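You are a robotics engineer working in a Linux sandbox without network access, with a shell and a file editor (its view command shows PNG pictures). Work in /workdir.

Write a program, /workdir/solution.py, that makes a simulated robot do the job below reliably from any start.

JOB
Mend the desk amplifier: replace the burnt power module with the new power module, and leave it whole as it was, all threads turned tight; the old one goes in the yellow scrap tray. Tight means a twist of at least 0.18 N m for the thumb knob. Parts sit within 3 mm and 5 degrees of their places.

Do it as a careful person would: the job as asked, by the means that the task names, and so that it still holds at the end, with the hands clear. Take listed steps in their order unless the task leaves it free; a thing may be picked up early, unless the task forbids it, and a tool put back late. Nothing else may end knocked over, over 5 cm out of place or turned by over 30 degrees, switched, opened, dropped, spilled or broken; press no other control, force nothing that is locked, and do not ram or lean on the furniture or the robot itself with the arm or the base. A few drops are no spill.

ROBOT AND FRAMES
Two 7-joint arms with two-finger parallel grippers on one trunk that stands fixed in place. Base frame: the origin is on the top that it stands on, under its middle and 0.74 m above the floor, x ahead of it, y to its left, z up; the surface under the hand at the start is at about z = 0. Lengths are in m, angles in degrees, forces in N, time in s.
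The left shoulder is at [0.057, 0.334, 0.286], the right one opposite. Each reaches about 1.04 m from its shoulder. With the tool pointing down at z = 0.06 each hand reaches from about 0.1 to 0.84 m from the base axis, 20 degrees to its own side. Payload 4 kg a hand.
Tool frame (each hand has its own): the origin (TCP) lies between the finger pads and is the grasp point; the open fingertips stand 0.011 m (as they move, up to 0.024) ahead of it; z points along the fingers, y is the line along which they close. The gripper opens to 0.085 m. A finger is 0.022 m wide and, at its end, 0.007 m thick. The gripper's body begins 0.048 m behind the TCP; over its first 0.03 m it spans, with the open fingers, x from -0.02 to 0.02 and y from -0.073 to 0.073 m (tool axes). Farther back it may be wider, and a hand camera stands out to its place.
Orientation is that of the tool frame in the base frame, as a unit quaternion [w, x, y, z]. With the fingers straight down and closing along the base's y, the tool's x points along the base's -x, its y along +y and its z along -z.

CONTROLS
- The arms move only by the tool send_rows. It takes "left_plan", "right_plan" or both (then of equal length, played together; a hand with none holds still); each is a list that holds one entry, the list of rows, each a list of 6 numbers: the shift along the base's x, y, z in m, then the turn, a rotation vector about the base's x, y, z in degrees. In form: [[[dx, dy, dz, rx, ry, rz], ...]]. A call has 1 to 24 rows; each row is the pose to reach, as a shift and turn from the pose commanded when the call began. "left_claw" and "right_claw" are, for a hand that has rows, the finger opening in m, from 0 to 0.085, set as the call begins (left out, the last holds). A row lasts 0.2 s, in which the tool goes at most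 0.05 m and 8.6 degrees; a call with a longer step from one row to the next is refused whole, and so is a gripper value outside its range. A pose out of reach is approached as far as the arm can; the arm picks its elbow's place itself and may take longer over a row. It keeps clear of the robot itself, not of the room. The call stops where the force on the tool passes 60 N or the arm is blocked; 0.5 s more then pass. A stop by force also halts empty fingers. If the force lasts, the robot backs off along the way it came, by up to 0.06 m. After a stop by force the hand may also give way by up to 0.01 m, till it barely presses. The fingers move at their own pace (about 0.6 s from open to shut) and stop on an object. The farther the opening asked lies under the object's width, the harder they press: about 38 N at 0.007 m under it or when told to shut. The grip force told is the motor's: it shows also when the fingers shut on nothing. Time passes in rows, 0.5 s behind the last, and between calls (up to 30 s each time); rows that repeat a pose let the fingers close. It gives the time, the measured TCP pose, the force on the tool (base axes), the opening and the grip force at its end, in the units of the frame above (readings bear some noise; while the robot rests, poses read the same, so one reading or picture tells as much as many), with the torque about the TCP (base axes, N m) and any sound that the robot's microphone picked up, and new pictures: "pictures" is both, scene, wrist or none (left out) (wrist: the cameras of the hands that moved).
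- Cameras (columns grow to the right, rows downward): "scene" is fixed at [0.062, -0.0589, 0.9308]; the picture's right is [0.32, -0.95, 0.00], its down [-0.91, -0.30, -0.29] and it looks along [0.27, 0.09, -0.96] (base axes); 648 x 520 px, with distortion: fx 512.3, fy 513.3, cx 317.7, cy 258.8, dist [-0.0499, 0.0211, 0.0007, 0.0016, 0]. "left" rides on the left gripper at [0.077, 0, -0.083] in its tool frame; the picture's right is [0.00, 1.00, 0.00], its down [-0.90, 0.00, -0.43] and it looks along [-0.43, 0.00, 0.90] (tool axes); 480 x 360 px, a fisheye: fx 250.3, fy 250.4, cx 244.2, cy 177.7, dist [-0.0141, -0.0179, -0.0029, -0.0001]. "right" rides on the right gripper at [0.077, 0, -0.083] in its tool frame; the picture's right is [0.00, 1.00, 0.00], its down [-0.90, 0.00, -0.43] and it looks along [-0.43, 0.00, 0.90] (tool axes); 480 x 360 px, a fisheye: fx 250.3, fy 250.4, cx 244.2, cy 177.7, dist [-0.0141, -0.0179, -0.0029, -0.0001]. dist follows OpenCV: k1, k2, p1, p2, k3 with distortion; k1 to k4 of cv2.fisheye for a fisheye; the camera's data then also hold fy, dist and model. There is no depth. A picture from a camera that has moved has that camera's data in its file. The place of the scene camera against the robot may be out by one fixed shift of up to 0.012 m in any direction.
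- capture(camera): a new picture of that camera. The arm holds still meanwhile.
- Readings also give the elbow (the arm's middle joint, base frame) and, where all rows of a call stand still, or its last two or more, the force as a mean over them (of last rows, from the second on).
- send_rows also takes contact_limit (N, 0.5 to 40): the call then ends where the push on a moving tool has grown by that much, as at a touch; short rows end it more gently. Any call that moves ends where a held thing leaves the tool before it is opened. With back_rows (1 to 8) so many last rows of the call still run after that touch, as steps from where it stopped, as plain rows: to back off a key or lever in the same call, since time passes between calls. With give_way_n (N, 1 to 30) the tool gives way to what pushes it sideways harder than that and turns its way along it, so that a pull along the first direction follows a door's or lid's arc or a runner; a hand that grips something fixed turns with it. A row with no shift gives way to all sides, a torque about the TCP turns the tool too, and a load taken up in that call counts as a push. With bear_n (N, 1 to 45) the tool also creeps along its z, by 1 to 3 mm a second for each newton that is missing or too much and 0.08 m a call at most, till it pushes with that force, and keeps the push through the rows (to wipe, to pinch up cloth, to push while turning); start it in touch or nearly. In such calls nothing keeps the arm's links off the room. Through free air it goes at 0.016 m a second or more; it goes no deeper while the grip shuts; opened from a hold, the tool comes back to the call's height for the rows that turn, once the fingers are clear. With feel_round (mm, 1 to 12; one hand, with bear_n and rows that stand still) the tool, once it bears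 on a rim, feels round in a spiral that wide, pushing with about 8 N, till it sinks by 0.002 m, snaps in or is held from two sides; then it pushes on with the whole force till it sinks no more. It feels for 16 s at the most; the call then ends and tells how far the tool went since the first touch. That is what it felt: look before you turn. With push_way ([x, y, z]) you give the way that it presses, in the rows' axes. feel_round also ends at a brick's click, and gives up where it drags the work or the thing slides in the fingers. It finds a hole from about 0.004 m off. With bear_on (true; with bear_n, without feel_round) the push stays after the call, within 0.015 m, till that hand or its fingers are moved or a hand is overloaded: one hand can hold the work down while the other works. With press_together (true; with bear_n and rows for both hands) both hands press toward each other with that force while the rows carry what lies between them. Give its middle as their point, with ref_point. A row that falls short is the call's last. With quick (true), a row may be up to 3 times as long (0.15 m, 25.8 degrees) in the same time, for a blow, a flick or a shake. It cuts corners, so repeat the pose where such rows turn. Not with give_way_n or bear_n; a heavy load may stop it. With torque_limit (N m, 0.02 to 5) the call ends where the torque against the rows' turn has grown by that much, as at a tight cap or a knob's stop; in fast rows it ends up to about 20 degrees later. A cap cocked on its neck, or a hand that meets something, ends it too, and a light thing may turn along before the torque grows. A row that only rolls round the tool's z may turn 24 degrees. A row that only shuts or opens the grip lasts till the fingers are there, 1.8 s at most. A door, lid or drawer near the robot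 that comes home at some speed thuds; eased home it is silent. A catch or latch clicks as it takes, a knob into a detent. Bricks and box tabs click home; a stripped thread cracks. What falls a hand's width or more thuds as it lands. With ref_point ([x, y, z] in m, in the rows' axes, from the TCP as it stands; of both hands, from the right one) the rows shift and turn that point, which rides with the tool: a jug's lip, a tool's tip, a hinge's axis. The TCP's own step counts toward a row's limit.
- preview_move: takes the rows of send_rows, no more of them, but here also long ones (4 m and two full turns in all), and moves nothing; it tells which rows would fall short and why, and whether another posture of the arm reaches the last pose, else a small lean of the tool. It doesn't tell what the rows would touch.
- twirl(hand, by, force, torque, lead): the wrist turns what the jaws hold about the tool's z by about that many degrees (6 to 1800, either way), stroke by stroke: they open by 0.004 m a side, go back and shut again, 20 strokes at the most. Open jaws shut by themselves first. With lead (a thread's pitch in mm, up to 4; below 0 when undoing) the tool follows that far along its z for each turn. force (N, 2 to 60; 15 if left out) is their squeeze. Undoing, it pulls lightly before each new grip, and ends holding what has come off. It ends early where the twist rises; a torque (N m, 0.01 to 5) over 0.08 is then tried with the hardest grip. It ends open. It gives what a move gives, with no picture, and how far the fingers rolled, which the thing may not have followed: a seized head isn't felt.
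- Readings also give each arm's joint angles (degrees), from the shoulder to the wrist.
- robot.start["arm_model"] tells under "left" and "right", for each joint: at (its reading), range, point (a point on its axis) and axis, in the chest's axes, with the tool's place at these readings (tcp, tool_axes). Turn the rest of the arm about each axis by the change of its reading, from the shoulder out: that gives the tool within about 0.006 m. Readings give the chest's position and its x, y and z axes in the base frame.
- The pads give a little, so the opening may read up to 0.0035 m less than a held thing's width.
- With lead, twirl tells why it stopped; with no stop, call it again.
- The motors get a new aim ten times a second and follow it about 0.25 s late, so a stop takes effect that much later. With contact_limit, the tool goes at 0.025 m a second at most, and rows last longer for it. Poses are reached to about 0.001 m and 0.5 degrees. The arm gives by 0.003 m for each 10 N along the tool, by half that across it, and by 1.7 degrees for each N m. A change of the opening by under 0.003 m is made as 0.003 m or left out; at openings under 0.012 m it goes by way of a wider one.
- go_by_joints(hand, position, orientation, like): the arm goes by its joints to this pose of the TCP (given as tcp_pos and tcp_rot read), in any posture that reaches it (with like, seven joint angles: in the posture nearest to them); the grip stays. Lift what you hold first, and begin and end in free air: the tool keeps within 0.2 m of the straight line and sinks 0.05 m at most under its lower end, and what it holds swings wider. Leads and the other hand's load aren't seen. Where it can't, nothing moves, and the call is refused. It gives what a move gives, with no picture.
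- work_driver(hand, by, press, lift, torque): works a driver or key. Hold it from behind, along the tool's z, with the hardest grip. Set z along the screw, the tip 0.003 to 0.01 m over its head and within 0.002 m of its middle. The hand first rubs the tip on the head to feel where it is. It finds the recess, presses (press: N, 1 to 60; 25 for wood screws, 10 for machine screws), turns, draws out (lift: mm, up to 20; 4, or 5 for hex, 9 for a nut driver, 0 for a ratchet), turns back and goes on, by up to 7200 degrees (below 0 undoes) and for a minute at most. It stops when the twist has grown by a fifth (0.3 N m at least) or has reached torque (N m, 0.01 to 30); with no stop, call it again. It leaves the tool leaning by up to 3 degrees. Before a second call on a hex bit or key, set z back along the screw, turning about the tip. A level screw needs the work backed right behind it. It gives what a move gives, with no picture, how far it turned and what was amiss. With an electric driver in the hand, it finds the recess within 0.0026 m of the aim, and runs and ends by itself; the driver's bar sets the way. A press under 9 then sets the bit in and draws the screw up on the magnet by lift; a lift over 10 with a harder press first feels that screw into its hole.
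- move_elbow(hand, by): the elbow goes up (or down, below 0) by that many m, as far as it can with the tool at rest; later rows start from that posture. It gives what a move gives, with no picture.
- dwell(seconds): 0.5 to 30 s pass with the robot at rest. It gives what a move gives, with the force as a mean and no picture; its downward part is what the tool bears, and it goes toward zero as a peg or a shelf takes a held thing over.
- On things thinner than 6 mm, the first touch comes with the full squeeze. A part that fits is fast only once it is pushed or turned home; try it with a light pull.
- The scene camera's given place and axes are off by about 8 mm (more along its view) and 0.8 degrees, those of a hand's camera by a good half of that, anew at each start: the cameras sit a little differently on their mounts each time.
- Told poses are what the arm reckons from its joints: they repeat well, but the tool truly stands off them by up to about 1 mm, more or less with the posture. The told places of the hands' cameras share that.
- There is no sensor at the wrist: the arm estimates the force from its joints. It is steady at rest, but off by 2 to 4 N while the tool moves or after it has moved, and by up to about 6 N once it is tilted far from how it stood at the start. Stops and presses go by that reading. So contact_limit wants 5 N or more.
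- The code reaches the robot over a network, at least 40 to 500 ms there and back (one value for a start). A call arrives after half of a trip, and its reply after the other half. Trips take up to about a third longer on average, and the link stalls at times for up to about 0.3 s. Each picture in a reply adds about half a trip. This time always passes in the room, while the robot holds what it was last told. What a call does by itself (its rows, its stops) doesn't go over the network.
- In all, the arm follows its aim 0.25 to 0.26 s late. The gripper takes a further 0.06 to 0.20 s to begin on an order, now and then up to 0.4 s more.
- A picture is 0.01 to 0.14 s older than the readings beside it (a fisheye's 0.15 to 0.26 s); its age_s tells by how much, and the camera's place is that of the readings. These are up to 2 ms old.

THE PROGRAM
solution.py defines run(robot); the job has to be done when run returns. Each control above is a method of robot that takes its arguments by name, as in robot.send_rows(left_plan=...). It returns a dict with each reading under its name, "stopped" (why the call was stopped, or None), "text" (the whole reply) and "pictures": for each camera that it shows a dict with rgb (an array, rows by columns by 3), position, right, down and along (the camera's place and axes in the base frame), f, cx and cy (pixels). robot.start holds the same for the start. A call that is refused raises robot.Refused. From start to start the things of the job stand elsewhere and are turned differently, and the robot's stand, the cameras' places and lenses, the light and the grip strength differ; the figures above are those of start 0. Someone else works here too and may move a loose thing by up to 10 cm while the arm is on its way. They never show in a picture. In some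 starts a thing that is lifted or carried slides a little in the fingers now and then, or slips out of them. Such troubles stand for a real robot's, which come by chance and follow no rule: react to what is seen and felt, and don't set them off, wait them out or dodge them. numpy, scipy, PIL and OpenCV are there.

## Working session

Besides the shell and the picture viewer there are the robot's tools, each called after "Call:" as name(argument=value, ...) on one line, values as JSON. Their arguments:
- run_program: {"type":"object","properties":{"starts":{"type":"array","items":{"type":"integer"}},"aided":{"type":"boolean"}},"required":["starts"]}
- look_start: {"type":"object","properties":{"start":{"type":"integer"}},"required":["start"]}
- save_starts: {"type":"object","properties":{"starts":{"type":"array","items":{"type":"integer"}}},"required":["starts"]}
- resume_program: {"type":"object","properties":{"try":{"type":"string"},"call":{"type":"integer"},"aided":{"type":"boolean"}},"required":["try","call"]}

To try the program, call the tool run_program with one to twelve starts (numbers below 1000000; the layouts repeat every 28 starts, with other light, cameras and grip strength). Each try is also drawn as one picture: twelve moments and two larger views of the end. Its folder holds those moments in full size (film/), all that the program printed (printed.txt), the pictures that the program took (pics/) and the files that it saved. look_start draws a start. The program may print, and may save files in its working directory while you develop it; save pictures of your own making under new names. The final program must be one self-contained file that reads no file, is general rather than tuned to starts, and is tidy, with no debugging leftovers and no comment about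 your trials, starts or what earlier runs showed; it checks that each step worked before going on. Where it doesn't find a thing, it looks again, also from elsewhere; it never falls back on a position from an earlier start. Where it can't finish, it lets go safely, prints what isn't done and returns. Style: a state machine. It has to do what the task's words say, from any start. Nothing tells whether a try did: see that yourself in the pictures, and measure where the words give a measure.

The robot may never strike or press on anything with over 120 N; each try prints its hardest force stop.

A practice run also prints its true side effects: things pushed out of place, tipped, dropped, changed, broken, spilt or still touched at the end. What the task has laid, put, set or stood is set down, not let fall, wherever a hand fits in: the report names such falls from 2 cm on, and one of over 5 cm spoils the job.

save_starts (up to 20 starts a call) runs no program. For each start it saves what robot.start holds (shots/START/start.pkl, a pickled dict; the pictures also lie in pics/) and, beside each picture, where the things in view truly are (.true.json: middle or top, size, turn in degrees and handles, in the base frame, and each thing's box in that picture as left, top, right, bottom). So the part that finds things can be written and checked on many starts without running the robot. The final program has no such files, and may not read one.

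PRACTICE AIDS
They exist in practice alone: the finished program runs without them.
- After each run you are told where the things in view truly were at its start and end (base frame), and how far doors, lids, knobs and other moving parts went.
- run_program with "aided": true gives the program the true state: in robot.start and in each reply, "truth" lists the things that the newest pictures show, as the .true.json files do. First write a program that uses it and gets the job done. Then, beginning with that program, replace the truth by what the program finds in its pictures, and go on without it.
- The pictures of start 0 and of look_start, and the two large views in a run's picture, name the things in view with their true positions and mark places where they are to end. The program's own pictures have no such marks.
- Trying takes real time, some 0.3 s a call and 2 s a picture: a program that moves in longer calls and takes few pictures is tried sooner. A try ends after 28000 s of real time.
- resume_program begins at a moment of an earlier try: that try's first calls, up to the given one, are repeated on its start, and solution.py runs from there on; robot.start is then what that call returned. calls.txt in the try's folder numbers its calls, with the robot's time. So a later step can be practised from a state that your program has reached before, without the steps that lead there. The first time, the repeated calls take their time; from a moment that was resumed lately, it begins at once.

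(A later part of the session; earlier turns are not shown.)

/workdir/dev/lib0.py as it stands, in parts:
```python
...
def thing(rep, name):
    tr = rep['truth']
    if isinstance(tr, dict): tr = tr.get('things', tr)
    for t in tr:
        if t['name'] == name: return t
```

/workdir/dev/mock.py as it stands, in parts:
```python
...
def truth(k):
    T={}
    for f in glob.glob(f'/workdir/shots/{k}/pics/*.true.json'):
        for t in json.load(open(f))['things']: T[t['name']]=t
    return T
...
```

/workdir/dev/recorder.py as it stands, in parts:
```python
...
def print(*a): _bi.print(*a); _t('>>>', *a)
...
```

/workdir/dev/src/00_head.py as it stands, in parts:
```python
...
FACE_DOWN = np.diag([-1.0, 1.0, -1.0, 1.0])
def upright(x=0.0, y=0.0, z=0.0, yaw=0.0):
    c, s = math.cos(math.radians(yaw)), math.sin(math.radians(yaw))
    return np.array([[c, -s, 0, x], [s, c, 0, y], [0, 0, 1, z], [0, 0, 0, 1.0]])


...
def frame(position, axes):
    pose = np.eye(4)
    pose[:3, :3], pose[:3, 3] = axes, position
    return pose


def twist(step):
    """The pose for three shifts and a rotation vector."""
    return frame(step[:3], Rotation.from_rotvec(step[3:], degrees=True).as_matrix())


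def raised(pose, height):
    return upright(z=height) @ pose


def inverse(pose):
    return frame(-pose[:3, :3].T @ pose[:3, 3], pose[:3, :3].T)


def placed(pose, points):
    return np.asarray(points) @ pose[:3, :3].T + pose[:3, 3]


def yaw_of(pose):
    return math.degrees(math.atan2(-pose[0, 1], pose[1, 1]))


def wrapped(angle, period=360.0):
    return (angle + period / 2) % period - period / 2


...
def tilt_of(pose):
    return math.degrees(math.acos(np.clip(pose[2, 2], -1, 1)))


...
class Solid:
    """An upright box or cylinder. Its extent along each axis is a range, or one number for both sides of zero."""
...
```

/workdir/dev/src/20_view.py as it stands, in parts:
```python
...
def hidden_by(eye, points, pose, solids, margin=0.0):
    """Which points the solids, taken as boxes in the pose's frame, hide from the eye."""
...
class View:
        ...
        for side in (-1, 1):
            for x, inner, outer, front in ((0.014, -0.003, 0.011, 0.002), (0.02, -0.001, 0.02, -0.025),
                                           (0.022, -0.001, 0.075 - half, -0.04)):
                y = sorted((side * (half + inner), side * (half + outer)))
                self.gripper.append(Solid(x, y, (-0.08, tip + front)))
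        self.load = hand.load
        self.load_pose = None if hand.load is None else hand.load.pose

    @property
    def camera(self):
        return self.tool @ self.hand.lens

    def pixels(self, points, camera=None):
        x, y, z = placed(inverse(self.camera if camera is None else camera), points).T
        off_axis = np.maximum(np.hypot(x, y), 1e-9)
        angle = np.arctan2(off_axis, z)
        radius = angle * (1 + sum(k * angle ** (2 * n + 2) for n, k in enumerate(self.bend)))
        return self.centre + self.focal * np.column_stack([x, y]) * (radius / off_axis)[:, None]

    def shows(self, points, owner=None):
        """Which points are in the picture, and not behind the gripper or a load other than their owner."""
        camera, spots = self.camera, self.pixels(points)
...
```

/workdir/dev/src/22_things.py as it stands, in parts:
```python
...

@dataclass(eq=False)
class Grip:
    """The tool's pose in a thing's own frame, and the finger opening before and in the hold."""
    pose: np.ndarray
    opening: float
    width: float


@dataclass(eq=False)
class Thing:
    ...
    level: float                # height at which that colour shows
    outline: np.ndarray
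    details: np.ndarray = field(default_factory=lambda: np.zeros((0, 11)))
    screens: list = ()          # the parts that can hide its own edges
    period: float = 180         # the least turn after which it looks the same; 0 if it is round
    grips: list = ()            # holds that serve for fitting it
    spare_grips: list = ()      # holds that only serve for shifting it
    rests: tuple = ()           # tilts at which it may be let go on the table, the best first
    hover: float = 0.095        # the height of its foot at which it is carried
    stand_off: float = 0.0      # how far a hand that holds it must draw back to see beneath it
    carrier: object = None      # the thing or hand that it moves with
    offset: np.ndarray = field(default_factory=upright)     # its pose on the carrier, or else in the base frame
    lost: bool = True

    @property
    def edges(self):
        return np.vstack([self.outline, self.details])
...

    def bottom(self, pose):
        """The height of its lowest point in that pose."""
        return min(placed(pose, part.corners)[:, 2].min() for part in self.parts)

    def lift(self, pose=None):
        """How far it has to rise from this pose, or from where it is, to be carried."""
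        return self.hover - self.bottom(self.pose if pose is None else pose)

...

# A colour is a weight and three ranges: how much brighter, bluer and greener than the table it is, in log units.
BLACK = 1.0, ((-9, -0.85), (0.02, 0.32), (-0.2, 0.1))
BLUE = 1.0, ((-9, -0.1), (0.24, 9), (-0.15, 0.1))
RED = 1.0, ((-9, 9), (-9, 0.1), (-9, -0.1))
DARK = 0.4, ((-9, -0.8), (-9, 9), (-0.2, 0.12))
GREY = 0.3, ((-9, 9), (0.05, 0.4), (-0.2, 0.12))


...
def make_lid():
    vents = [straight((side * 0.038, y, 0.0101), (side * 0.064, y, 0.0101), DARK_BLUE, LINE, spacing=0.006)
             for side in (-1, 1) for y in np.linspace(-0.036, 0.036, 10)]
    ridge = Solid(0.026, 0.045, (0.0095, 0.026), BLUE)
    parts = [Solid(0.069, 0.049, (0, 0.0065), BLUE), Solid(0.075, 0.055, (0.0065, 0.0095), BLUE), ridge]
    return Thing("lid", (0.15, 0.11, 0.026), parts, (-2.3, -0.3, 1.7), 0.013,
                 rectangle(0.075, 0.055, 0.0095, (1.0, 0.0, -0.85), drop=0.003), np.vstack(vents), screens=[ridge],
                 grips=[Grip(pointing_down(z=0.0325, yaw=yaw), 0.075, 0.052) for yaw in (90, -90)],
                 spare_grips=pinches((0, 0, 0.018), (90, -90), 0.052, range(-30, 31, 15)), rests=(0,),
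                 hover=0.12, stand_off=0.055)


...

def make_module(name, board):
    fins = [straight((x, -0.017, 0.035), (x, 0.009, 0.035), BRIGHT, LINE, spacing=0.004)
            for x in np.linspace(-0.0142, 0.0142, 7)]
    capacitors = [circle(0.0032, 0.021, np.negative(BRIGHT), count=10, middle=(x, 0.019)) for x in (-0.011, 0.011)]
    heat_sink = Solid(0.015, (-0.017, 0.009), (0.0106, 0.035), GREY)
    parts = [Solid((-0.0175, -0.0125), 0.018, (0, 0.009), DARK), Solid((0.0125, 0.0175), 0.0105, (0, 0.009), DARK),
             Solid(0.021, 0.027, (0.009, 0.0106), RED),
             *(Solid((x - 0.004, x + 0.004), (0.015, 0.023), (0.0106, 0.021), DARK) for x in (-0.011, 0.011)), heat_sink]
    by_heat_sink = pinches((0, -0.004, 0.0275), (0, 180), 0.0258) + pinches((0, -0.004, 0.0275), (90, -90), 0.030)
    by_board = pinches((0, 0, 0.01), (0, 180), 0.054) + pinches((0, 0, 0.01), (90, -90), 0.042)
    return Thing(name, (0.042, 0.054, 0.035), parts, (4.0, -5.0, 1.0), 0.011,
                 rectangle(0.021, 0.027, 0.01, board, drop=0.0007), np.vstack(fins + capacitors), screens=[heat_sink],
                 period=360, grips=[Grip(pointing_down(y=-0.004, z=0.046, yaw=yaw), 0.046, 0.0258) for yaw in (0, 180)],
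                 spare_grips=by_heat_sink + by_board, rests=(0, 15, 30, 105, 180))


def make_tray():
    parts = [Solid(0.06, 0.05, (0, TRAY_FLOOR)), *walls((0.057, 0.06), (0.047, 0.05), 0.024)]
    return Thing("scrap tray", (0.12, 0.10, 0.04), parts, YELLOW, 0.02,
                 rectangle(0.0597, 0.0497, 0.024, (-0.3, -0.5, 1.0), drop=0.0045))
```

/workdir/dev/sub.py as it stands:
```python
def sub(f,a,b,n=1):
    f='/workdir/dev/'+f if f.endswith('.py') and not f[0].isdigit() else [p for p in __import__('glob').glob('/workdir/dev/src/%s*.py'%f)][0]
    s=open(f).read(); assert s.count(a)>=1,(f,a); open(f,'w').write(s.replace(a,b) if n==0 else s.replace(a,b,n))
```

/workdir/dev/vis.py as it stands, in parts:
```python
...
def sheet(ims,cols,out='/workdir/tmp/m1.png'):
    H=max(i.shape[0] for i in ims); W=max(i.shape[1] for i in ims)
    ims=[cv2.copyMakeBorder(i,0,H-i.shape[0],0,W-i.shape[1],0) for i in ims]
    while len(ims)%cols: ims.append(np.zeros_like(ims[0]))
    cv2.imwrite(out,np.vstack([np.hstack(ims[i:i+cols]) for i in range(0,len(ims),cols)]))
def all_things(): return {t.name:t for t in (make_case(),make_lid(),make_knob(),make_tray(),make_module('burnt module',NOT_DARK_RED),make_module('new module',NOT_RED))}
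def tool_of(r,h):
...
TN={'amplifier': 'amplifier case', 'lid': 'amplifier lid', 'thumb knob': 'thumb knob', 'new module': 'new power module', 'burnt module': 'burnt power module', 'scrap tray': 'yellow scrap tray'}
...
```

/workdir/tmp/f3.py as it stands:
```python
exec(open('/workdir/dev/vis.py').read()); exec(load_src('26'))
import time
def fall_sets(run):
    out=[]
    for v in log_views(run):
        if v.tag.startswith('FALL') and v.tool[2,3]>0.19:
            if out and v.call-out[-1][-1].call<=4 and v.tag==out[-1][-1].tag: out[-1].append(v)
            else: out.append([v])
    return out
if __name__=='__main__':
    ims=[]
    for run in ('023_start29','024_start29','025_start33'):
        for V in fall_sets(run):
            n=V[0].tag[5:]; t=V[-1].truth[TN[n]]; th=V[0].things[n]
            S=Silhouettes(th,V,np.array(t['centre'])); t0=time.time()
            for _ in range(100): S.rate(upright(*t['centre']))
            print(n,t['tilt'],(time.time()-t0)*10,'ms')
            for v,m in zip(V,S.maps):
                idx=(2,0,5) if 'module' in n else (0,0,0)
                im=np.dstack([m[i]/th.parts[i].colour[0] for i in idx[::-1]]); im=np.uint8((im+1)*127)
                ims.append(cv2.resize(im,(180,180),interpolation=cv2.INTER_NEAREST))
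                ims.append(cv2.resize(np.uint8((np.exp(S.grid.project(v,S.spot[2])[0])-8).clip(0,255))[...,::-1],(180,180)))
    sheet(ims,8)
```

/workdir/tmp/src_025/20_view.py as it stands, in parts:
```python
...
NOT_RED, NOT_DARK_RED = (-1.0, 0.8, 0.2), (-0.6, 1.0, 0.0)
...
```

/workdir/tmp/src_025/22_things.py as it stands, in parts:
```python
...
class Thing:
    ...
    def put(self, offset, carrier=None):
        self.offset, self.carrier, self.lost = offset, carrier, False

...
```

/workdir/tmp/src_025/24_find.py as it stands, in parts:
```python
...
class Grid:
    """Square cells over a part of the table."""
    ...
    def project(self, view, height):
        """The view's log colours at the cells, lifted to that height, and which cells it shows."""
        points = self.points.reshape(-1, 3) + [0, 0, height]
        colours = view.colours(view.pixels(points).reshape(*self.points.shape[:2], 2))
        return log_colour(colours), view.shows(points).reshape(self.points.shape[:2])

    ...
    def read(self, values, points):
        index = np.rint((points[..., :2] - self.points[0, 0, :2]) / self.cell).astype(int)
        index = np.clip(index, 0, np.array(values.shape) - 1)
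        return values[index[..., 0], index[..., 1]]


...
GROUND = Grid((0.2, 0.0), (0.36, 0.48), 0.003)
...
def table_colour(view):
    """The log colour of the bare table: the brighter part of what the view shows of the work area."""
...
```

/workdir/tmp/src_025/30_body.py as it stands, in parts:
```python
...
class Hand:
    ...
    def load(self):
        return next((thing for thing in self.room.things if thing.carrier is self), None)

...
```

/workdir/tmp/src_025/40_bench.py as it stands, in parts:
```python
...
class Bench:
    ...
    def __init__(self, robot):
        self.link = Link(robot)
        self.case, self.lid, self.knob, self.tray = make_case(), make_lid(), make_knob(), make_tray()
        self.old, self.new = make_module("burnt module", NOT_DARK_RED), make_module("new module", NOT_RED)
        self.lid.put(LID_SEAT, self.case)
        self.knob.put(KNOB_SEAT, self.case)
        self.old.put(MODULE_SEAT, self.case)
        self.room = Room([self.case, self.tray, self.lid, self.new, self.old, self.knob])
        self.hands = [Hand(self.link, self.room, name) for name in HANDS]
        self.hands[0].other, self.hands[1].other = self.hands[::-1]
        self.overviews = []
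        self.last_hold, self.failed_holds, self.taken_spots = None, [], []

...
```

View /workdir/tmp/m1.png

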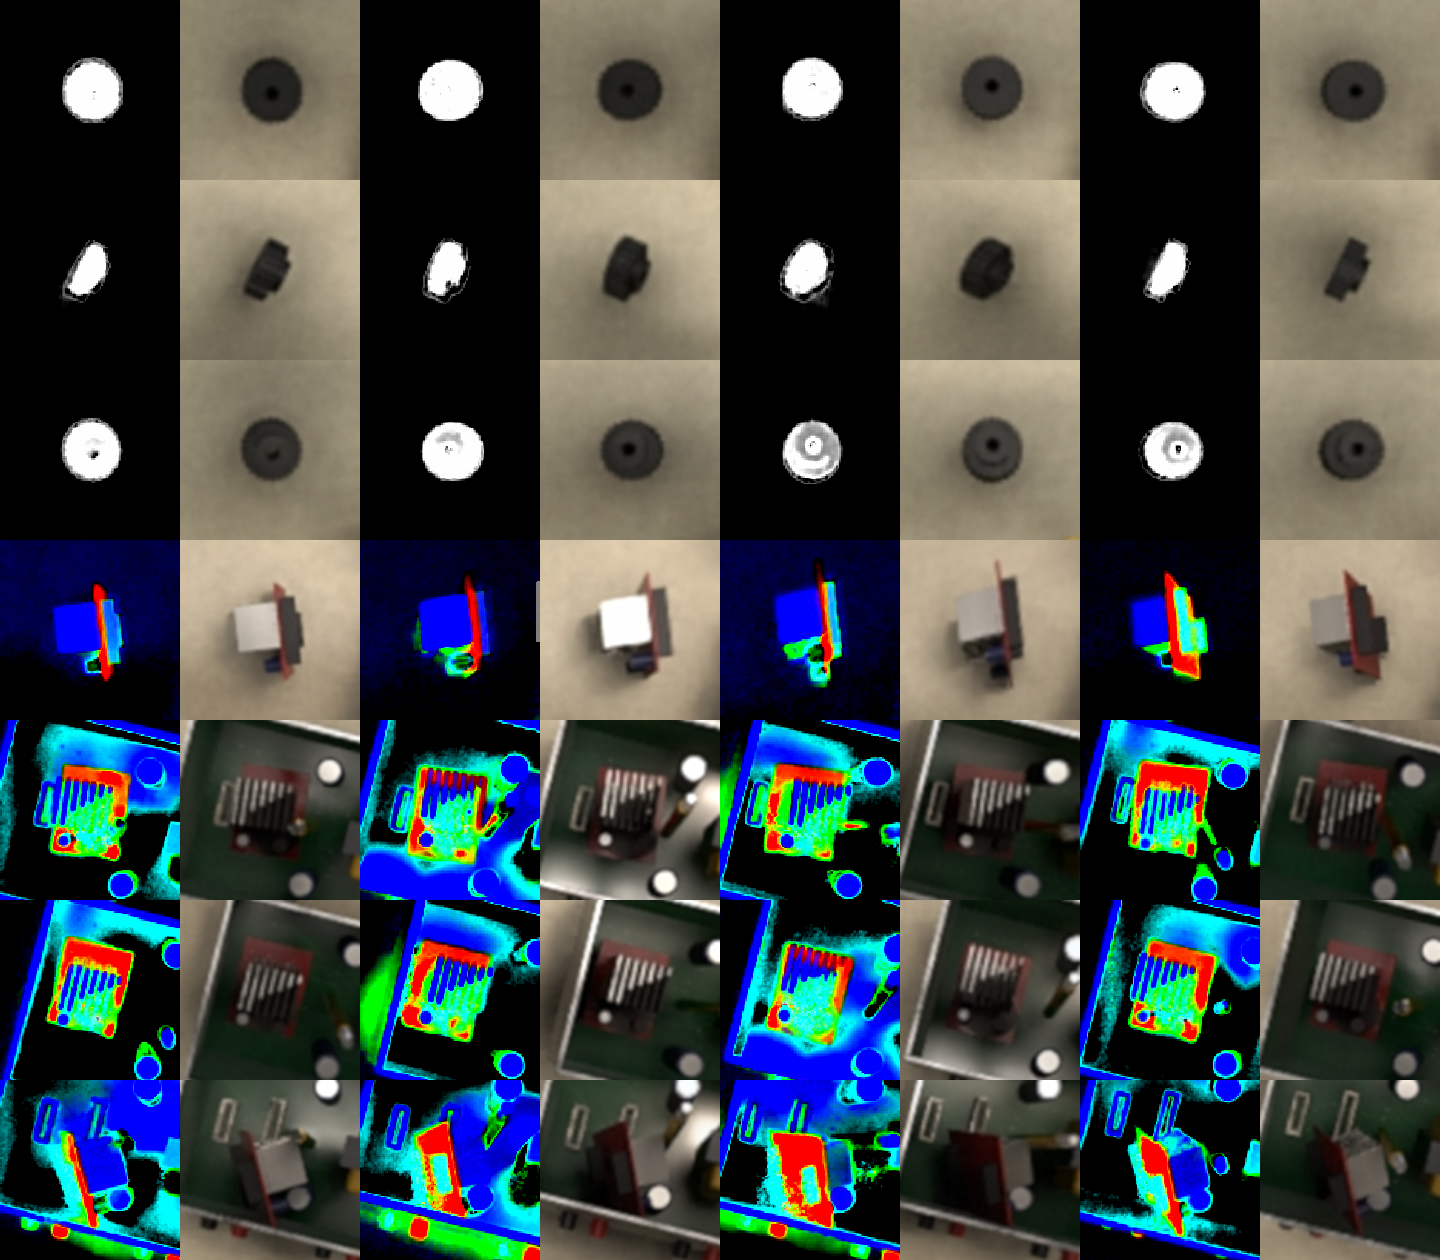

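```bash
cd /workdir && cat > dev/src/26_fallen.py <<'E'
# ---------------------------------------------------------------- finding what has fallen

SHADES = np.array([(1 / 3, 1 / 3, 1 / 3), (-1, 0, 1), (-0.5, 1, -0.5)])
SHADE_BLUR = np.array([0.25, 0.06, 0.06])
ANY_WAY, ALONG_TABLE = np.array([1, 1, 1, 1, 1, 1]), np.array([1, 1, 0, 0, 0, 1])


def likeness(view, grid, height, colour, others):
    """How well the cells have that colour at that height, from its weight down to minus that.

    It is 0 where the view shows no cell, and at most 0 where it shows a part of that colour on another thing.
    """
    logs, seen = grid.project(view, height)
    shades = (logs - table_colour(view)) @ SHADES.T
    low, high = np.transpose(colour.ranges)
    within = np.clip((np.minimum(shades - low, high - shades) / SHADE_BLUR).min(axis=2), -1, 1)
    for other in others:
        alike = [part for part in other.parts if part.colour is colour]
        points = (grid.points + [0, 0, height])[within > 0]
        eye = view.camera[:3, 3]
        within[within > 0] *= ~hidden_by(eye, 2 * points - eye, other.pose, alike, 0.003)
    return np.float32(colour.weight * within * seen)


def likely_spots(thing, views, barred, others, count=3):
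    """Places at any height where the views agree that the thing's main colour stands out."""
    colour = max((part.colour for part in thing.parts), key=lambda colour: colour.weight)
    heights, width = np.arange(0.01, 0.09, 0.012), 0.33 * thing.size[0] / GROUND.cell
    scores = []
    for height in heights:
        maps = np.sort([likeness(view, GROUND, height, colour, others) for view in views], axis=0)
        agreed = np.maximum(maps, 0)[:1 + len(views) // 2].mean(axis=0) + 0.3 * np.maximum(maps, 0).mean(axis=0)
        scores.append(cv2.GaussianBlur(agreed, (0, 0), width) - cv2.GaussianBlur(agreed, (0, 0), 2 * width))
    scores = np.where(barred, 0, scores)
    for _ in range(count):
        level, *cell = np.unravel_index(scores.argmax(), scores.shape)
        if scores.max() > 0.01:
            yield GROUND.points[tuple(cell)] + [0, 0, heights[level]]
        scores[:, np.linalg.norm(GROUND.points - GROUND.points[tuple(cell)], axis=2) < 0.8 * thing.size[0]] = 0


class Likeness:
    """Rates poses of a thing near a spot by how well its parts, painted into the views, agree with them."""

    def __init__(self, thing, views, spot, others):
        self.thing, self.spot = thing, spot
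        self.grid = Grid(spot[:2], [0.8 * thing.size[0] + 0.02] * 2, 0.0005 + 0.01 * thing.size[0])
        self.eyes = np.array([view.camera[:3, 3] for view in views])
        self.maps = [[likeness(view, self.grid, spot[2], part.colour, others) for part in thing.parts]
                     for view in views]
        self.chance = np.random.default_rng(0)

    def painted(self, pose):
        """For each view, the number of the part that shows in each cell, counted from 1."""
        hulls = []
        for part in self.thing.parts:
            rays = placed(pose, part.corners) - self.eyes[:, None]
            points = self.eyes[:, None] + rays * (self.spot[2] - self.eyes[:, None, 2:]) / rays[..., 2:]
            hulls.append(np.int32(16 * (points - self.grid.points[0, 0])[..., 1::-1] / self.grid.cell))
        for number, height in enumerate(placed(inverse(pose), self.eyes)[:, 2]):
            canvas = np.zeros(self.grid.points.shape[:2], np.uint8)
            for index in range(len(hulls))[::1 if height > 0.01 else -1]:
                cv2.fillConvexPoly(canvas, cv2.convexHull(hulls[index][number]), index + 1, shift=4)
            yield canvas

    def rate(self, pose):
        """The sum of the likenesses under the painted parts, as a share of the thing's foot."""
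        total = sum(np.choose(canvas, [0, *maps]).sum() for canvas, maps in zip(self.painted(pose), self.maps))
        return total * self.grid.cell ** 2 / (len(self.eyes) * self.thing.size[0] * self.thing.size[1])

    def best(self, poses, freedom):
        """Improve the poses by random steps, ever smaller ones on ever fewer; gives the best rating and pose."""
        rated = [(self.rate(pose), pose) for pose in poses]
        full_step = freedom * np.repeat([0.004 + 0.05 * self.thing.size[0], 14], 3)
        for keep, steps, scale in ((40, 30, 1.0), (14, 70, 0.5), (5, 120, 0.25), (2, 200, 0.1)):
            rated = sorted(rated, key=lambda entry: -entry[0])[:keep]
            for number in list(range(len(rated))) * steps:
                rating, pose = rated[number]
                step = scale * full_step * self.chance.normal(size=6) * (self.chance.random(6) < 0.5)
                pivot = upright(*placed(pose, self.thing.box.middle))
                trial = pivot @ twist(step) @ inverse(pivot) @ pose
                trial = raised(trial, max(0, -self.thing.bottom(trial)))
                if tilt_of(trial) <= self.thing.most_tilt:
                    rated[number] = max((rating, pose), (self.rate(trial), trial), key=lambda entry: entry[0])
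        return max(rated, key=lambda entry: entry[0])

    def lying_anyhow(self):
        middle = inverse(upright(*self.thing.box.middle))
        poses = [frame(self.spot + self.chance.normal(0, 0.003, 3), axes) @ middle
                 for axes in Rotation.from_quat(self.chance.normal(size=(1500, 4))).as_matrix()]
        return self.best([raised(pose, max(0, -self.thing.bottom(pose))) for pose in poses
                          if tilt_of(pose) <= self.thing.most_tilt], ANY_WAY)

    def standing_near(self, pose):
        x, y, _ = placed(pose, self.thing.box.middle)
        return self.best([upright(x, y, 0, yaw_of(pose) + turn) for turn in (0, 90, 180, 270)], ALONG_TABLE)


E
python3 - <<'E'
exec(open('/workdir/dev/sub.py').read())
sub('22','''# A colour is a weight and three ranges: how much brighter, bluer and greener than the table it is, in log units.
BLACK = 1.0, ((-9, -0.85), (0.02, 0.32), (-0.2, 0.1))
BLUE = 1.0, ((-9, -0.1), (0.24, 9), (-0.15, 0.1))
RED = 1.0, ((-9, 9), (-9, 0.1), (-9, -0.1))
DARK = 0.4, ((-9, -0.8), (-9, 9), (-0.2, 0.12))
GREY = 0.3, ((-9, 9), (0.05, 0.4), (-0.2, 0.12))
''','''BLACK = Colour(1.0, [(-9, -0.85), (-0.15, 0.32), (-0.2, 0.1)])
BLUE = Colour(1.0, [(-9, -0.1), (0.24, 9), (-0.15, 0.1)])
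RED = Colour(1.0, [(-9, 9), (-9, 0.1), (-9, -0.1)])
DARK = Colour(0.4, [(-9, -0.7), (-9, 9), (-0.2, 0.12)])
GREY = Colour(0.3, [(-9, 9), (0.05, 0.4), (-0.2, 0.12)])
''')
sub('22','''@dataclass(eq=False)
class Grip:''','''@dataclass(eq=False)
class Colour:
    """How telling a colour is, and the ranges in which it is brighter, bluer and greener than the table, as logs."""
    weight: float
    ranges: list


@dataclass(eq=False)
class Grip:''')
sub('22','''    hover: float''','''    most_tilt: float = 180      # how far it may be found tipped
    hover: float''')
sub('22','''                 hover=0.12, stand_off''','''                 most_tilt=60, hover=0.12, stand_off''')
E
cat > tmp/f4.py <<'E'
exec(open('/workdir/tmp/f3.py').read().split("if __name__")[0])
def overlay(S,V,pose):
    out=[]
    for v,c in zip(V,S.painted(pose)):
        im=cv2.resize(np.uint8((1.3*(np.exp(S.grid.project(v,S.spot[2])[0])-8)).clip(0,255))[...,::-1],(300,300),interpolation=cv2.INTER_CUBIC)
        c=cv2.resize(c,(300,300),interpolation=cv2.INTER_NEAREST)
        im[cv2.morphologyEx(c,cv2.MORPH_GRADIENT,np.ones((2,2)))>0]=(0,255,255); out.append(im)
    return out
if __name__=='__main__':
    ims=[]
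    for run in sys.argv[1:]:
        for V in fall_sets(run):
            n=V[0].tag[5:]; t=V[-1].truth[TN[n]]; T=V[0].things; th=T[n]
            others=[o for o in T.values() if o is not th]
            ground=[s for e in pickle.load(open('/workdir/runs/022_start%s/log.pkl'%run.split('start')[1],'rb')) for s in e.get('states',[])][-1][2]
            t0=time.time(); res=[]
            for spot in likely_spots(th,V,ground<-0.03,others):
                S=Likeness(th,V,spot,others); r,p=S.lying_anyhow(); r2,p2=S.standing_near(p); res.append((r,p,S))
                print('   spot',spot,'r %.3f'%r,'mid err',((placed(p,th.box.middle)-t['centre'])*1e3).round(1),'tilt %.0f'%tilt_of(p),'bottom %.4f'%th.bottom(p),'| standing %.3f'%r2)
            print(run,V[-1].call,n,'tilt',t['tilt'],t['centre'],'%.0fs'%(time.time()-t0))
            r,p,S=max(res,key=lambda e:e[0]); ims+=overlay(S,V,p)[::2]
    sheet(ims,4)
E
python3 tmp/f4.py 023_start29 024_start29 025_start33
```

```text
   spot [0.182 0.09  0.01 ] r 0.780 mid err [-0.6  0.6  2.4] tilt 171 bottom 0.0002 | standing 0.765
   spot [0.173 0.006 0.046] r 0.207 mid err [ -7.6 -87.   23.1] tilt 86 bottom 0.0163 | standing 0.055
   spot [ 0.194 -0.003  0.01 ] r 0.272 mid err [ -7.9 -87.6  21.5] tilt 86 bottom 0.0147 | standing 0.075
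023_start29 25 thumb knob tilt 0 [0.182, 0.089, 0.007] 9s
   spot [ 0.254 -0.195  0.01 ] r 0.520 mid err [ 0.8 -0.6 -0.3] tilt 90 bottom 0.0000 | standing 0.276
   spot [ 0.392 -0.054  0.046] r 0.429 mid err [137.1 132.6  36.4] tilt 101 bottom 0.0355 | standing 0.174
   spot [ 0.389 -0.078  0.046] r 0.428 mid err [136.5 130.6  37.8] tilt 99 bottom 0.0369 | standing 0.192
023_start29 50 thumb knob tilt 90 [0.255, -0.193, 0.014] 10s
   spot [0.158 0.105 0.01 ] r 0.611 mid err [-0.1  0.5  0.4] tilt 178 bottom 0.0000 | standing 0.553
   spot [0.044 0.018 0.058] r 0.393 mid err [-103.   -84.5   65.2] tilt 83 bottom 0.0584 | standing 0.148
   spot [0.173 0.006 0.046] r 0.201 mid err [  19.5 -103.3   24.4] tilt 86 bottom 0.0175 | standing 0.048
024_start29 47 thumb knob tilt 180 [0.155, 0.106, 0.007] 9s
   spot [ 0.155 -0.117  0.034] r 0.146 mid err [1.5 0.  1.3] tilt 100 bottom 0.0005 | standing -0.193
   spot [ 0.245 -0.018  0.022] r 0.001 mid err [ 95.6 155.3  19.7] tilt 94 bottom 0.0053 | standing 0.001
   spot [0.263 0.042 0.034] r 0.000 mid err [165.5 195.7  69.8] tilt 127 bottom 0.0646 | standing 0.000
025_start33 27 new module tilt 103 [0.142, -0.125, 0.019] 16s
   spot [ 0.146 -0.12   0.01 ] r 0.399 mid err [ -40.5 -119.2   -5.1] tilt 103 bottom 0.0000 | standing -0.027
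   spot [ 0.161 -0.006  0.022] r 0.060 mid err [-14.2   0.8   0.4] tilt 101 bottom 0.0000 | standing 0.126
   spot [ 0.113 -0.129  0.01 ] r 0.395 mid err [ -39.9 -118.9   -5. ] tilt 104 bottom 0.0000 | standing 0.015
025_start33 54 burnt module tilt 0 [0.182, -0.006, 0.025] 16s
   spot [ 0.146 -0.12   0.01 ] r 0.405 mid err [ -40.7 -104.8   -5.9] tilt 103 bottom 0.0000 | standing -0.024
   spot [ 0.164 -0.012  0.022] r 0.087 mid err [-2.8 -0.4  1.7] tilt 57 bottom 0.0000 | standing 0.138
   spot [ 0.113 -0.129  0.01 ] r 0.361 mid err [ -39.7 -103.    -5.7] tilt 108 bottom 0.0000 | standing 0.055
025_start33 81 burnt module tilt 0 [0.182, -0.02, 0.026] 17s
   spot [ 0.146 -0.12   0.01 ] r 0.386 mid err [ -67.8 -121.7  -10.4] tilt 104 bottom 0.0000 | standing -0.032
   spot [ 0.203 -0.012  0.022] r 0.367 mid err [ 1.1 -1.2  0.2] tilt 110 bottom 0.0067 | standing -0.082
   spot [ 0.236 -0.003  0.046] r 0.304 mid err [ 1.1 -1.5 -0.3] tilt 111 bottom 0.0070 | standing -0.048
025_start33 108 burnt module tilt 110 [0.209, -0.003, 0.03] 17s
```

View /workdir/tmp/m1.png

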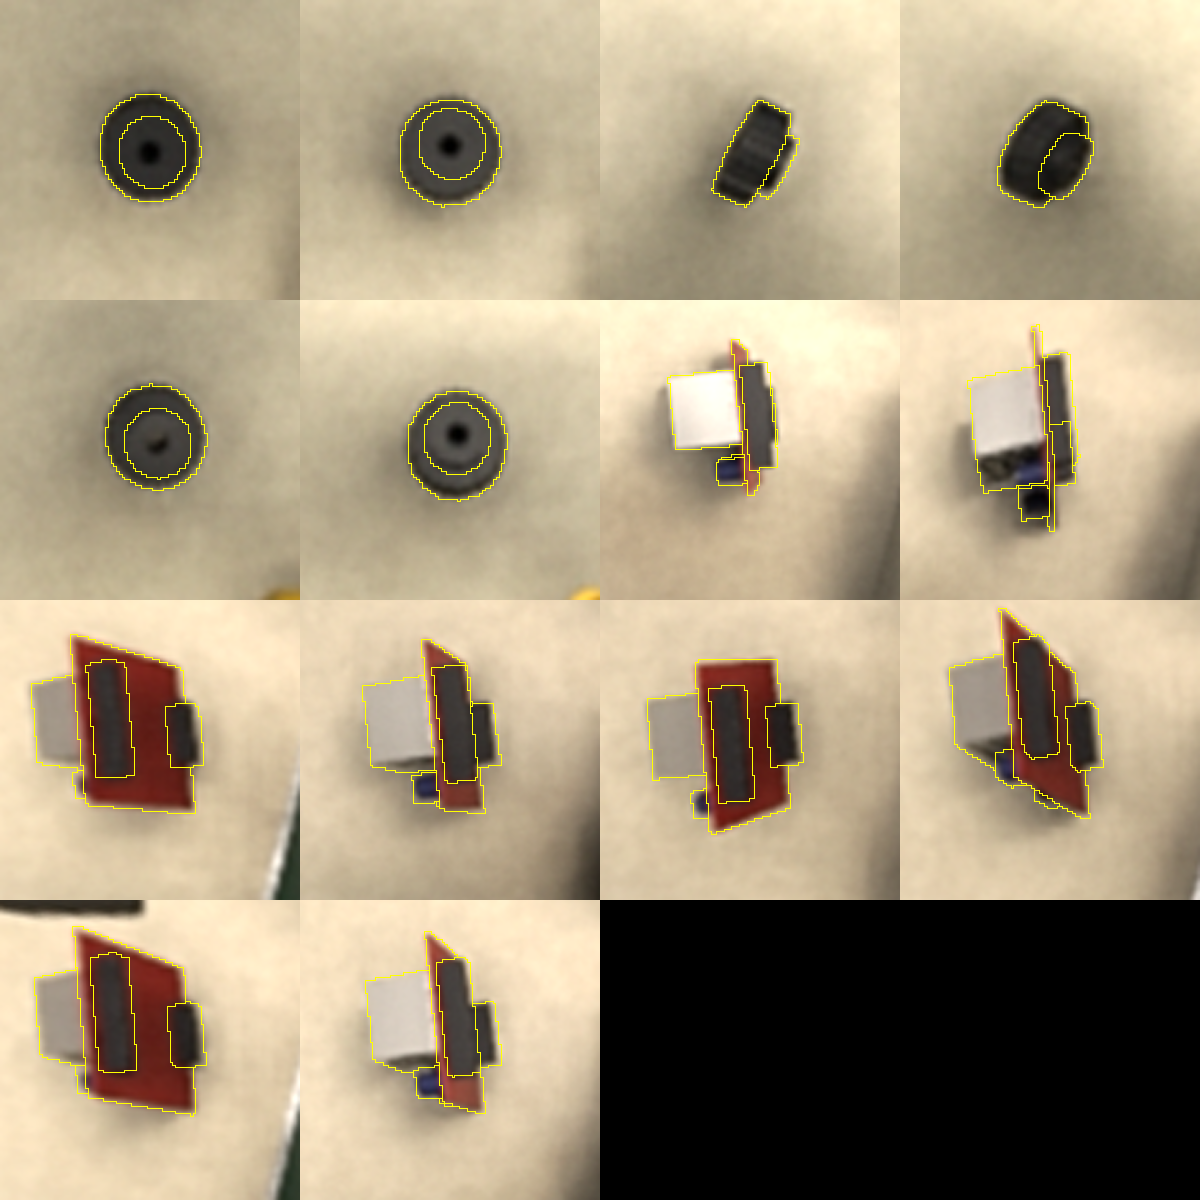

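```bash
cd /workdir && cat > dev/src/26_fallen.py <<'E'
# ---------------------------------------------------------------- finding what has fallen

SHADES = np.array([(1 / 3, 1 / 3, 1 / 3), (-1, 0, 1), (-0.5, 1, -0.5)])
SHADE_BLUR = np.array([0.25, 0.06, 0.06])
ANY_WAY, ALONG_TABLE = np.ones(6), np.array([1, 1, 0, 0, 0, 1])


def likeness(view, grid, height, colour, others):
    """How well the cells have that colour at that height, from its weight down to minus that.

    It is 0 where the view does not show a cell, or where a part of another thing accounts for the colour.
    """
    logs, seen = grid.project(view, height)
    shades = (logs - table_colour(view)) @ SHADES.T
    low, high = np.transpose(colour.ranges)
    within = np.clip((np.minimum(shades - low, high - shades) / SHADE_BLUR).min(axis=2), -1, 1)
    for other in others:
        eye, points = view.camera[:3, 3], grid.points[within > 0] + [0, 0, height]
        alike = [part for part in other.parts if part.colour is colour]
        within[within > 0] *= ~hidden_by(eye, 2 * points - eye, other.pose, alike, 0.003)
    return np.float32(colour.weight * within * seen)


def likely_spots(thing, views, barred, others, count=3):
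    """Places at any height where the views agree that the thing's main colour stands out."""
    heights, width = np.arange(0.01, 0.09, 0.012), 0.33 * thing.size[0] / GROUND.cell
    scores = []
    for height in heights:
        maps = np.maximum([likeness(view, GROUND, height, thing.main_part.colour, others) for view in views], 0)
        agreed = np.median(maps, axis=0) + maps.min(axis=0)
        scores.append(cv2.GaussianBlur(agreed, (0, 0), width) - cv2.GaussianBlur(agreed, (0, 0), 2 * width))
    scores = np.where(barred, 0, scores)
    for _ in range(count):
        level, *cell = np.unravel_index(scores.argmax(), scores.shape)
        if scores.max() > 0.01:
            yield GROUND.points[tuple(cell)] + [0, 0, heights[level]]
        scores[:, np.linalg.norm(GROUND.points - GROUND.points[tuple(cell)], axis=2) < 0.8 * thing.size[0]] = 0


class Overlay:
    """Finds a thing's pose near a spot by painting its parts into the views until they agree best."""

    def __init__(self, thing, views, spot, others):
        self.thing, self.spot = thing, spot
        self.grid = Grid(spot[:2], [0.8 * thing.size[0] + 0.02] * 2, 0.0005 + 0.01 * thing.size[0])
        self.eyes = np.array([view.camera[:3, 3] for view in views])
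        self.maps = [[likeness(view, self.grid, spot[2], part.colour, others) for part in thing.parts]
                     for view in views]
        self.chance = np.random.default_rng(0)

    def painted(self, pose):
        """For each view, the number of the part that shows in each cell, counted from 1."""
        hulls = []
        for part in self.thing.parts:
            rays = placed(pose, part.corners) - self.eyes[:, None]
            points = self.eyes[:, None] + rays * (self.spot[2] - self.eyes[:, None, 2:]) / rays[..., 2:]
            hulls.append(np.int32(16 * (points - self.grid.points[0, 0])[..., 1::-1] / self.grid.cell))
        for number, height in enumerate(placed(inverse(pose), self.eyes)[:, 2]):
            canvas = np.zeros(self.grid.points.shape[:2], np.uint8)
            for index in range(len(hulls))[::1 if height > 0.01 else -1]:
                cv2.fillConvexPoly(canvas, cv2.convexHull(hulls[index][number]), index + 1, shift=4)
            yield canvas

    def gain(self, pose):
        """The sum of the likenesses under the painted parts."""
        return sum(np.choose(canvas, [0, *maps]).sum() for canvas, maps in zip(self.painted(pose), self.maps))

    def agreement(self, pose):
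        """The share of the greatest gain that this pose has, less the share of its surroundings in the main colour."""
        weights = np.array([0, *(part.colour.weight for part in self.thing.parts)])
        most, around = 1e-9, []
        for canvas, maps in zip(self.painted(pose), self.maps):
            main = maps[self.thing.parts.index(self.thing.main_part)]
            most += weights[canvas].sum()
            around.append(main[(cv2.dilate(canvas, np.ones((13, 13))) > 0) & (canvas == 0)])
        return self.gain(pose) / most - np.mean(np.concatenate([[0], *around]) > 0)

    def improved(self, poses, freedom):
        """Better the poses by random steps, ever smaller ones on ever fewer; gives the best gain and its pose."""
        def first(entry):
            return entry[0]

        rated = [(self.gain(pose), pose) for pose in poses if tilt_of(pose) <= self.thing.most_tilt]
        full_step = freedom * np.repeat([0.004 + 0.05 * self.thing.size[0], 14], 3)
        for keep, steps, scale in ((60, 30, 1.0), (16, 70, 0.5), (5, 120, 0.25), (2, 200, 0.1)):
            rated = sorted(rated, key=first)[-keep:]
            for number in list(range(len(rated))) * steps:
                pose = rated[number][1]
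                step = scale * full_step * self.chance.normal(size=6) * (self.chance.random(6) < 0.5)
                pivot = upright(*self.thing.middle(pose))
                trial = self.thing.above_table(pivot @ twist(step) @ inverse(pivot) @ pose)
                if tilt_of(trial) <= self.thing.most_tilt:
                    rated[number] = max(rated[number], (self.gain(trial), trial), key=first)
        return max(rated, key=first)

    def best_pose(self):
        """The pose that agrees best; one flat on the table, either way up, is preferred where it does nearly as well."""
        turns = self.chance.normal(size=(2400, 4))
        turns[::4, :2] *= 0.05
        to_middle = upright(z=-self.thing.size[2] / 2)
        gain, pose = self.improved([self.thing.above_table(frame(self.chance.normal(self.spot, 0.006), axes) @ to_middle)
                                    for axes in Rotation.from_quat(turns).as_matrix()], ANY_WAY)
        middle = upright(*self.thing.middle(pose)[:2], self.thing.size[2] / 2, yaw_of(pose))
        flat_gain, flat = self.improved([middle @ upright(yaw=yaw) @ way_up @ to_middle for yaw in range(0, 360, 90)
                                         for way_up in (np.eye(4), FACE_DOWN)], ALONG_TABLE)
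        return flat if flat_gain > 0.94 * gain else pose


E
python3 - <<'E'
exec(open('/workdir/dev/sub.py').read())
sub('22','''    def bottom(self, pose):''','''    def middle(self, pose):
        return placed(pose, (0, 0, self.size[2] / 2))

    def bottom(self, pose):''')
sub('22','''    def lift(self, pose=None):''','''    def above_table(self, pose):
        return raised(pose, max(0, -self.bottom(pose)))

    def lift(self, pose=None):''')
sub('22','''    @property
    def pose(self):''','''    @property
    def main_part(self):
        return max(self.parts, key=lambda part: part.colour.weight)

    @property
    def pose(self):''')
sub('22','def make_module(name, board):','def make_module(name, board, soot=()):')
sub('22','''             Solid(0.021, 0.027, (0.009, 0.0106), RED),
''','''             Solid(0.021, 0.027, (0.009, 0.0106), RED), *soot,
''')
sub('22','''def make_tray():''','''def make_burnt_module():
    return make_module("burnt module", NOT_DARK_RED, [Solid((-0.019, 0.011), (-0.003, 0.027), (0.0105, 0.0106), DARK, True)])


def make_tray():''')
sub('vis.py',"make_module('burnt module',NOT_DARK_RED)","make_burnt_module()")
sub('40','make_module("burnt module", NOT_DARK_RED)','make_burnt_module()')
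E
cat > tmp/f4.py <<'E'
exec(open('/workdir/tmp/f3.py').read().split("if __name__")[0])
def overlay(S,V,pose):
    out=[]
    for v,c in zip(V,S.painted(pose)):
        im=cv2.resize(np.uint8((1.5*(np.exp(S.grid.project(v,S.spot[2])[0])-8)).clip(0,255))[...,::-1],(300,300),interpolation=cv2.INTER_CUBIC)
        c=cv2.resize(c,(300,300),interpolation=cv2.INTER_NEAREST)
        im[cv2.morphologyEx(c,cv2.MORPH_GRADIENT,np.ones((2,2)))>0]=(0,255,255); out.append(im)
    return out
if __name__=='__main__':
    ims=[]; known={}
    for run in sys.argv[1:]:
        known={}
        for V in fall_sets(run):
            n=V[0].tag[5:]; t=V[-1].truth[TN[n]]; T=V[0].things; th=T[n]
            for k,p in known.items(): T[k].put(p)
            others=[o for o in T.values() if o is not th]
            ground=[s for e in pickle.load(open('/workdir/runs/022_start%s/log.pkl'%run.split('start')[1],'rb')) for s in e.get('states',[])][-1][2]
            t0=time.time(); res=[]
            for spot in likely_spots(th,V,ground<-0.03,others):
                S=Overlay(th,V,spot,others); p=S.best_pose(); r=S.agreement(p); res.append((r,p,S))
                print('   spot',spot,'agree %.2f gain %.0f'%(r,S.gain(p)),'mid err',((th.middle(p)-t['centre'])*1e3).round(1),'tilt %.0f'%tilt_of(p),'yaw err %.0f'%wrapped(yaw_of(p)-t['yaw']),'bottom %.4f'%th.bottom(p))
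            print(run,V[-1].call,n,'tilt',t['tilt'],t['centre'],'%.0fs'%(time.time()-t0))
            r,p,S=max(res,key=lambda e:e[0]); ims+=overlay(S,V,p)[::2]; known[n]=p
    sheet(ims,4)
E
python3 tmp/f4.py 023_start29 024_start29 025_start33
```

```text
   spot [0.182 0.09  0.01 ] agree 0.85 gain 3942 mid err [-0.4  0.3  0. ] tilt 0 yaw err -135 bottom 0.0000
   spot [0.173 0.006 0.046] agree 0.13 gain 1058 mid err [ -7.  -88.   20.5] tilt 85 yaw err -156 bottom 0.0136
   spot [0.056 0.012 0.07 ] agree -0.05 gain 1104 mid err [-127.   -67.8   67.5] tilt 78 yaw err 14 bottom 0.0606
023_start29 25 thumb knob tilt 0 [0.182, 0.089, 0.007] 12s
   spot [ 0.254 -0.195  0.01 ] agree 0.82 gain 2677 mid err [ 0.6 -0.4 -0.2] tilt 88 yaw err -85 bottom 0.0000
   spot [ 0.392 -0.054  0.046] agree 0.32 gain 2214 mid err [136.6 131.9  37.4] tilt 100 yaw err -163 bottom 0.0367
   spot [ 0.389 -0.078  0.046] agree 0.32 gain 2213 mid err [136.5 131.1  37.5] tilt 100 yaw err -168 bottom 0.0369
023_start29 50 thumb knob tilt 90 [0.255, -0.193, 0.014] 13s
   spot [0.158 0.105 0.01 ] agree 0.72 gain 3171 mid err [ 0.1  0.3 -0. ] tilt 180 yaw err -85 bottom 0.0000
   spot [0.044 0.018 0.058] agree 0.02 gain 2010 mid err [-102.9  -86.8   62.1] tilt 90 yaw err 54 bottom 0.0552
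   spot [ 0.053 -0.003  0.01 ] agree 0.06 gain 1435 mid err [-102.1 -102.6    8.1] tilt 104 yaw err -170 bottom 0.0000
024_start29 47 thumb knob tilt 180 [0.155, 0.106, 0.007] 12s
   spot [ 0.155 -0.12   0.034] agree 0.46 gain 1576 mid err [ 1.4 -0.1  1.1] tilt 100 yaw err 179 bottom 0.0004
   spot [ 0.245 -0.024  0.034] agree 0.00 gain 0 mid err [ 93.  171.1  35.1] tilt 93 yaw err 129 bottom 0.0214
   spot [0.263 0.042 0.034] agree 0.29 gain 16 mid err [97.7 88.1 18.3] tilt 54 yaw err -104 bottom 0.0051
025_start33 27 new module tilt 103 [0.142, -0.125, 0.019] 21s
   spot [ 0.161 -0.009  0.022] agree 0.46 gain 2829 mid err [ 0.9 -1.5 -2. ] tilt 3 yaw err -0 bottom 0.0043
   spot [ 0.197 -0.027  0.022] agree 0.46 gain 2835 mid err [ 1.  -1.6 -1.8] tilt 2 yaw err -1 bottom 0.0048
   spot [0.17  0.024 0.022] agree 0.41 gain 2547 mid err [ 0.8 -1.7 -7.5] tilt 0 yaw err -1 bottom 0.0000
025_start33 54 burnt module tilt 0 [0.182, -0.006, 0.025] 24s
   spot [ 0.164 -0.012  0.022] agree 0.51 gain 3082 mid err [ 0.  -1.  -1.5] tilt 1 yaw err -1 bottom 0.0065
   spot [ 0.194 -0.042  0.01 ] agree 0.51 gain 3393 mid err [ 0.3 -1.2 -1.3] tilt 4 yaw err -2 bottom 0.0060
   spot [0.266 0.048 0.022] agree 0.00 gain 0 mid err [134.4 127.4  42.4] tilt 102 yaw err -121 bottom 0.0372
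025_start33 81 burnt module tilt 0 [0.182, -0.02, 0.026] 26s
   spot [ 0.203 -0.012  0.022] agree 0.66 gain 3941 mid err [ 1.5 -1.1 -0.2] tilt 110 yaw err -150 bottom 0.0065
   spot [ 0.236 -0.003  0.046] agree 0.66 gain 3257 mid err [ 1.2 -1.2 -1.1] tilt 110 yaw err -149 bottom 0.0054
   spot [0.263 0.048 0.022] agree 0.62 gain 1146 mid err [ 3.1  1.  -3.5] tilt 108 yaw err -152 bottom 0.0065
025_start33 108 burnt module tilt 110 [0.209, -0.003, 0.03] 24s
```

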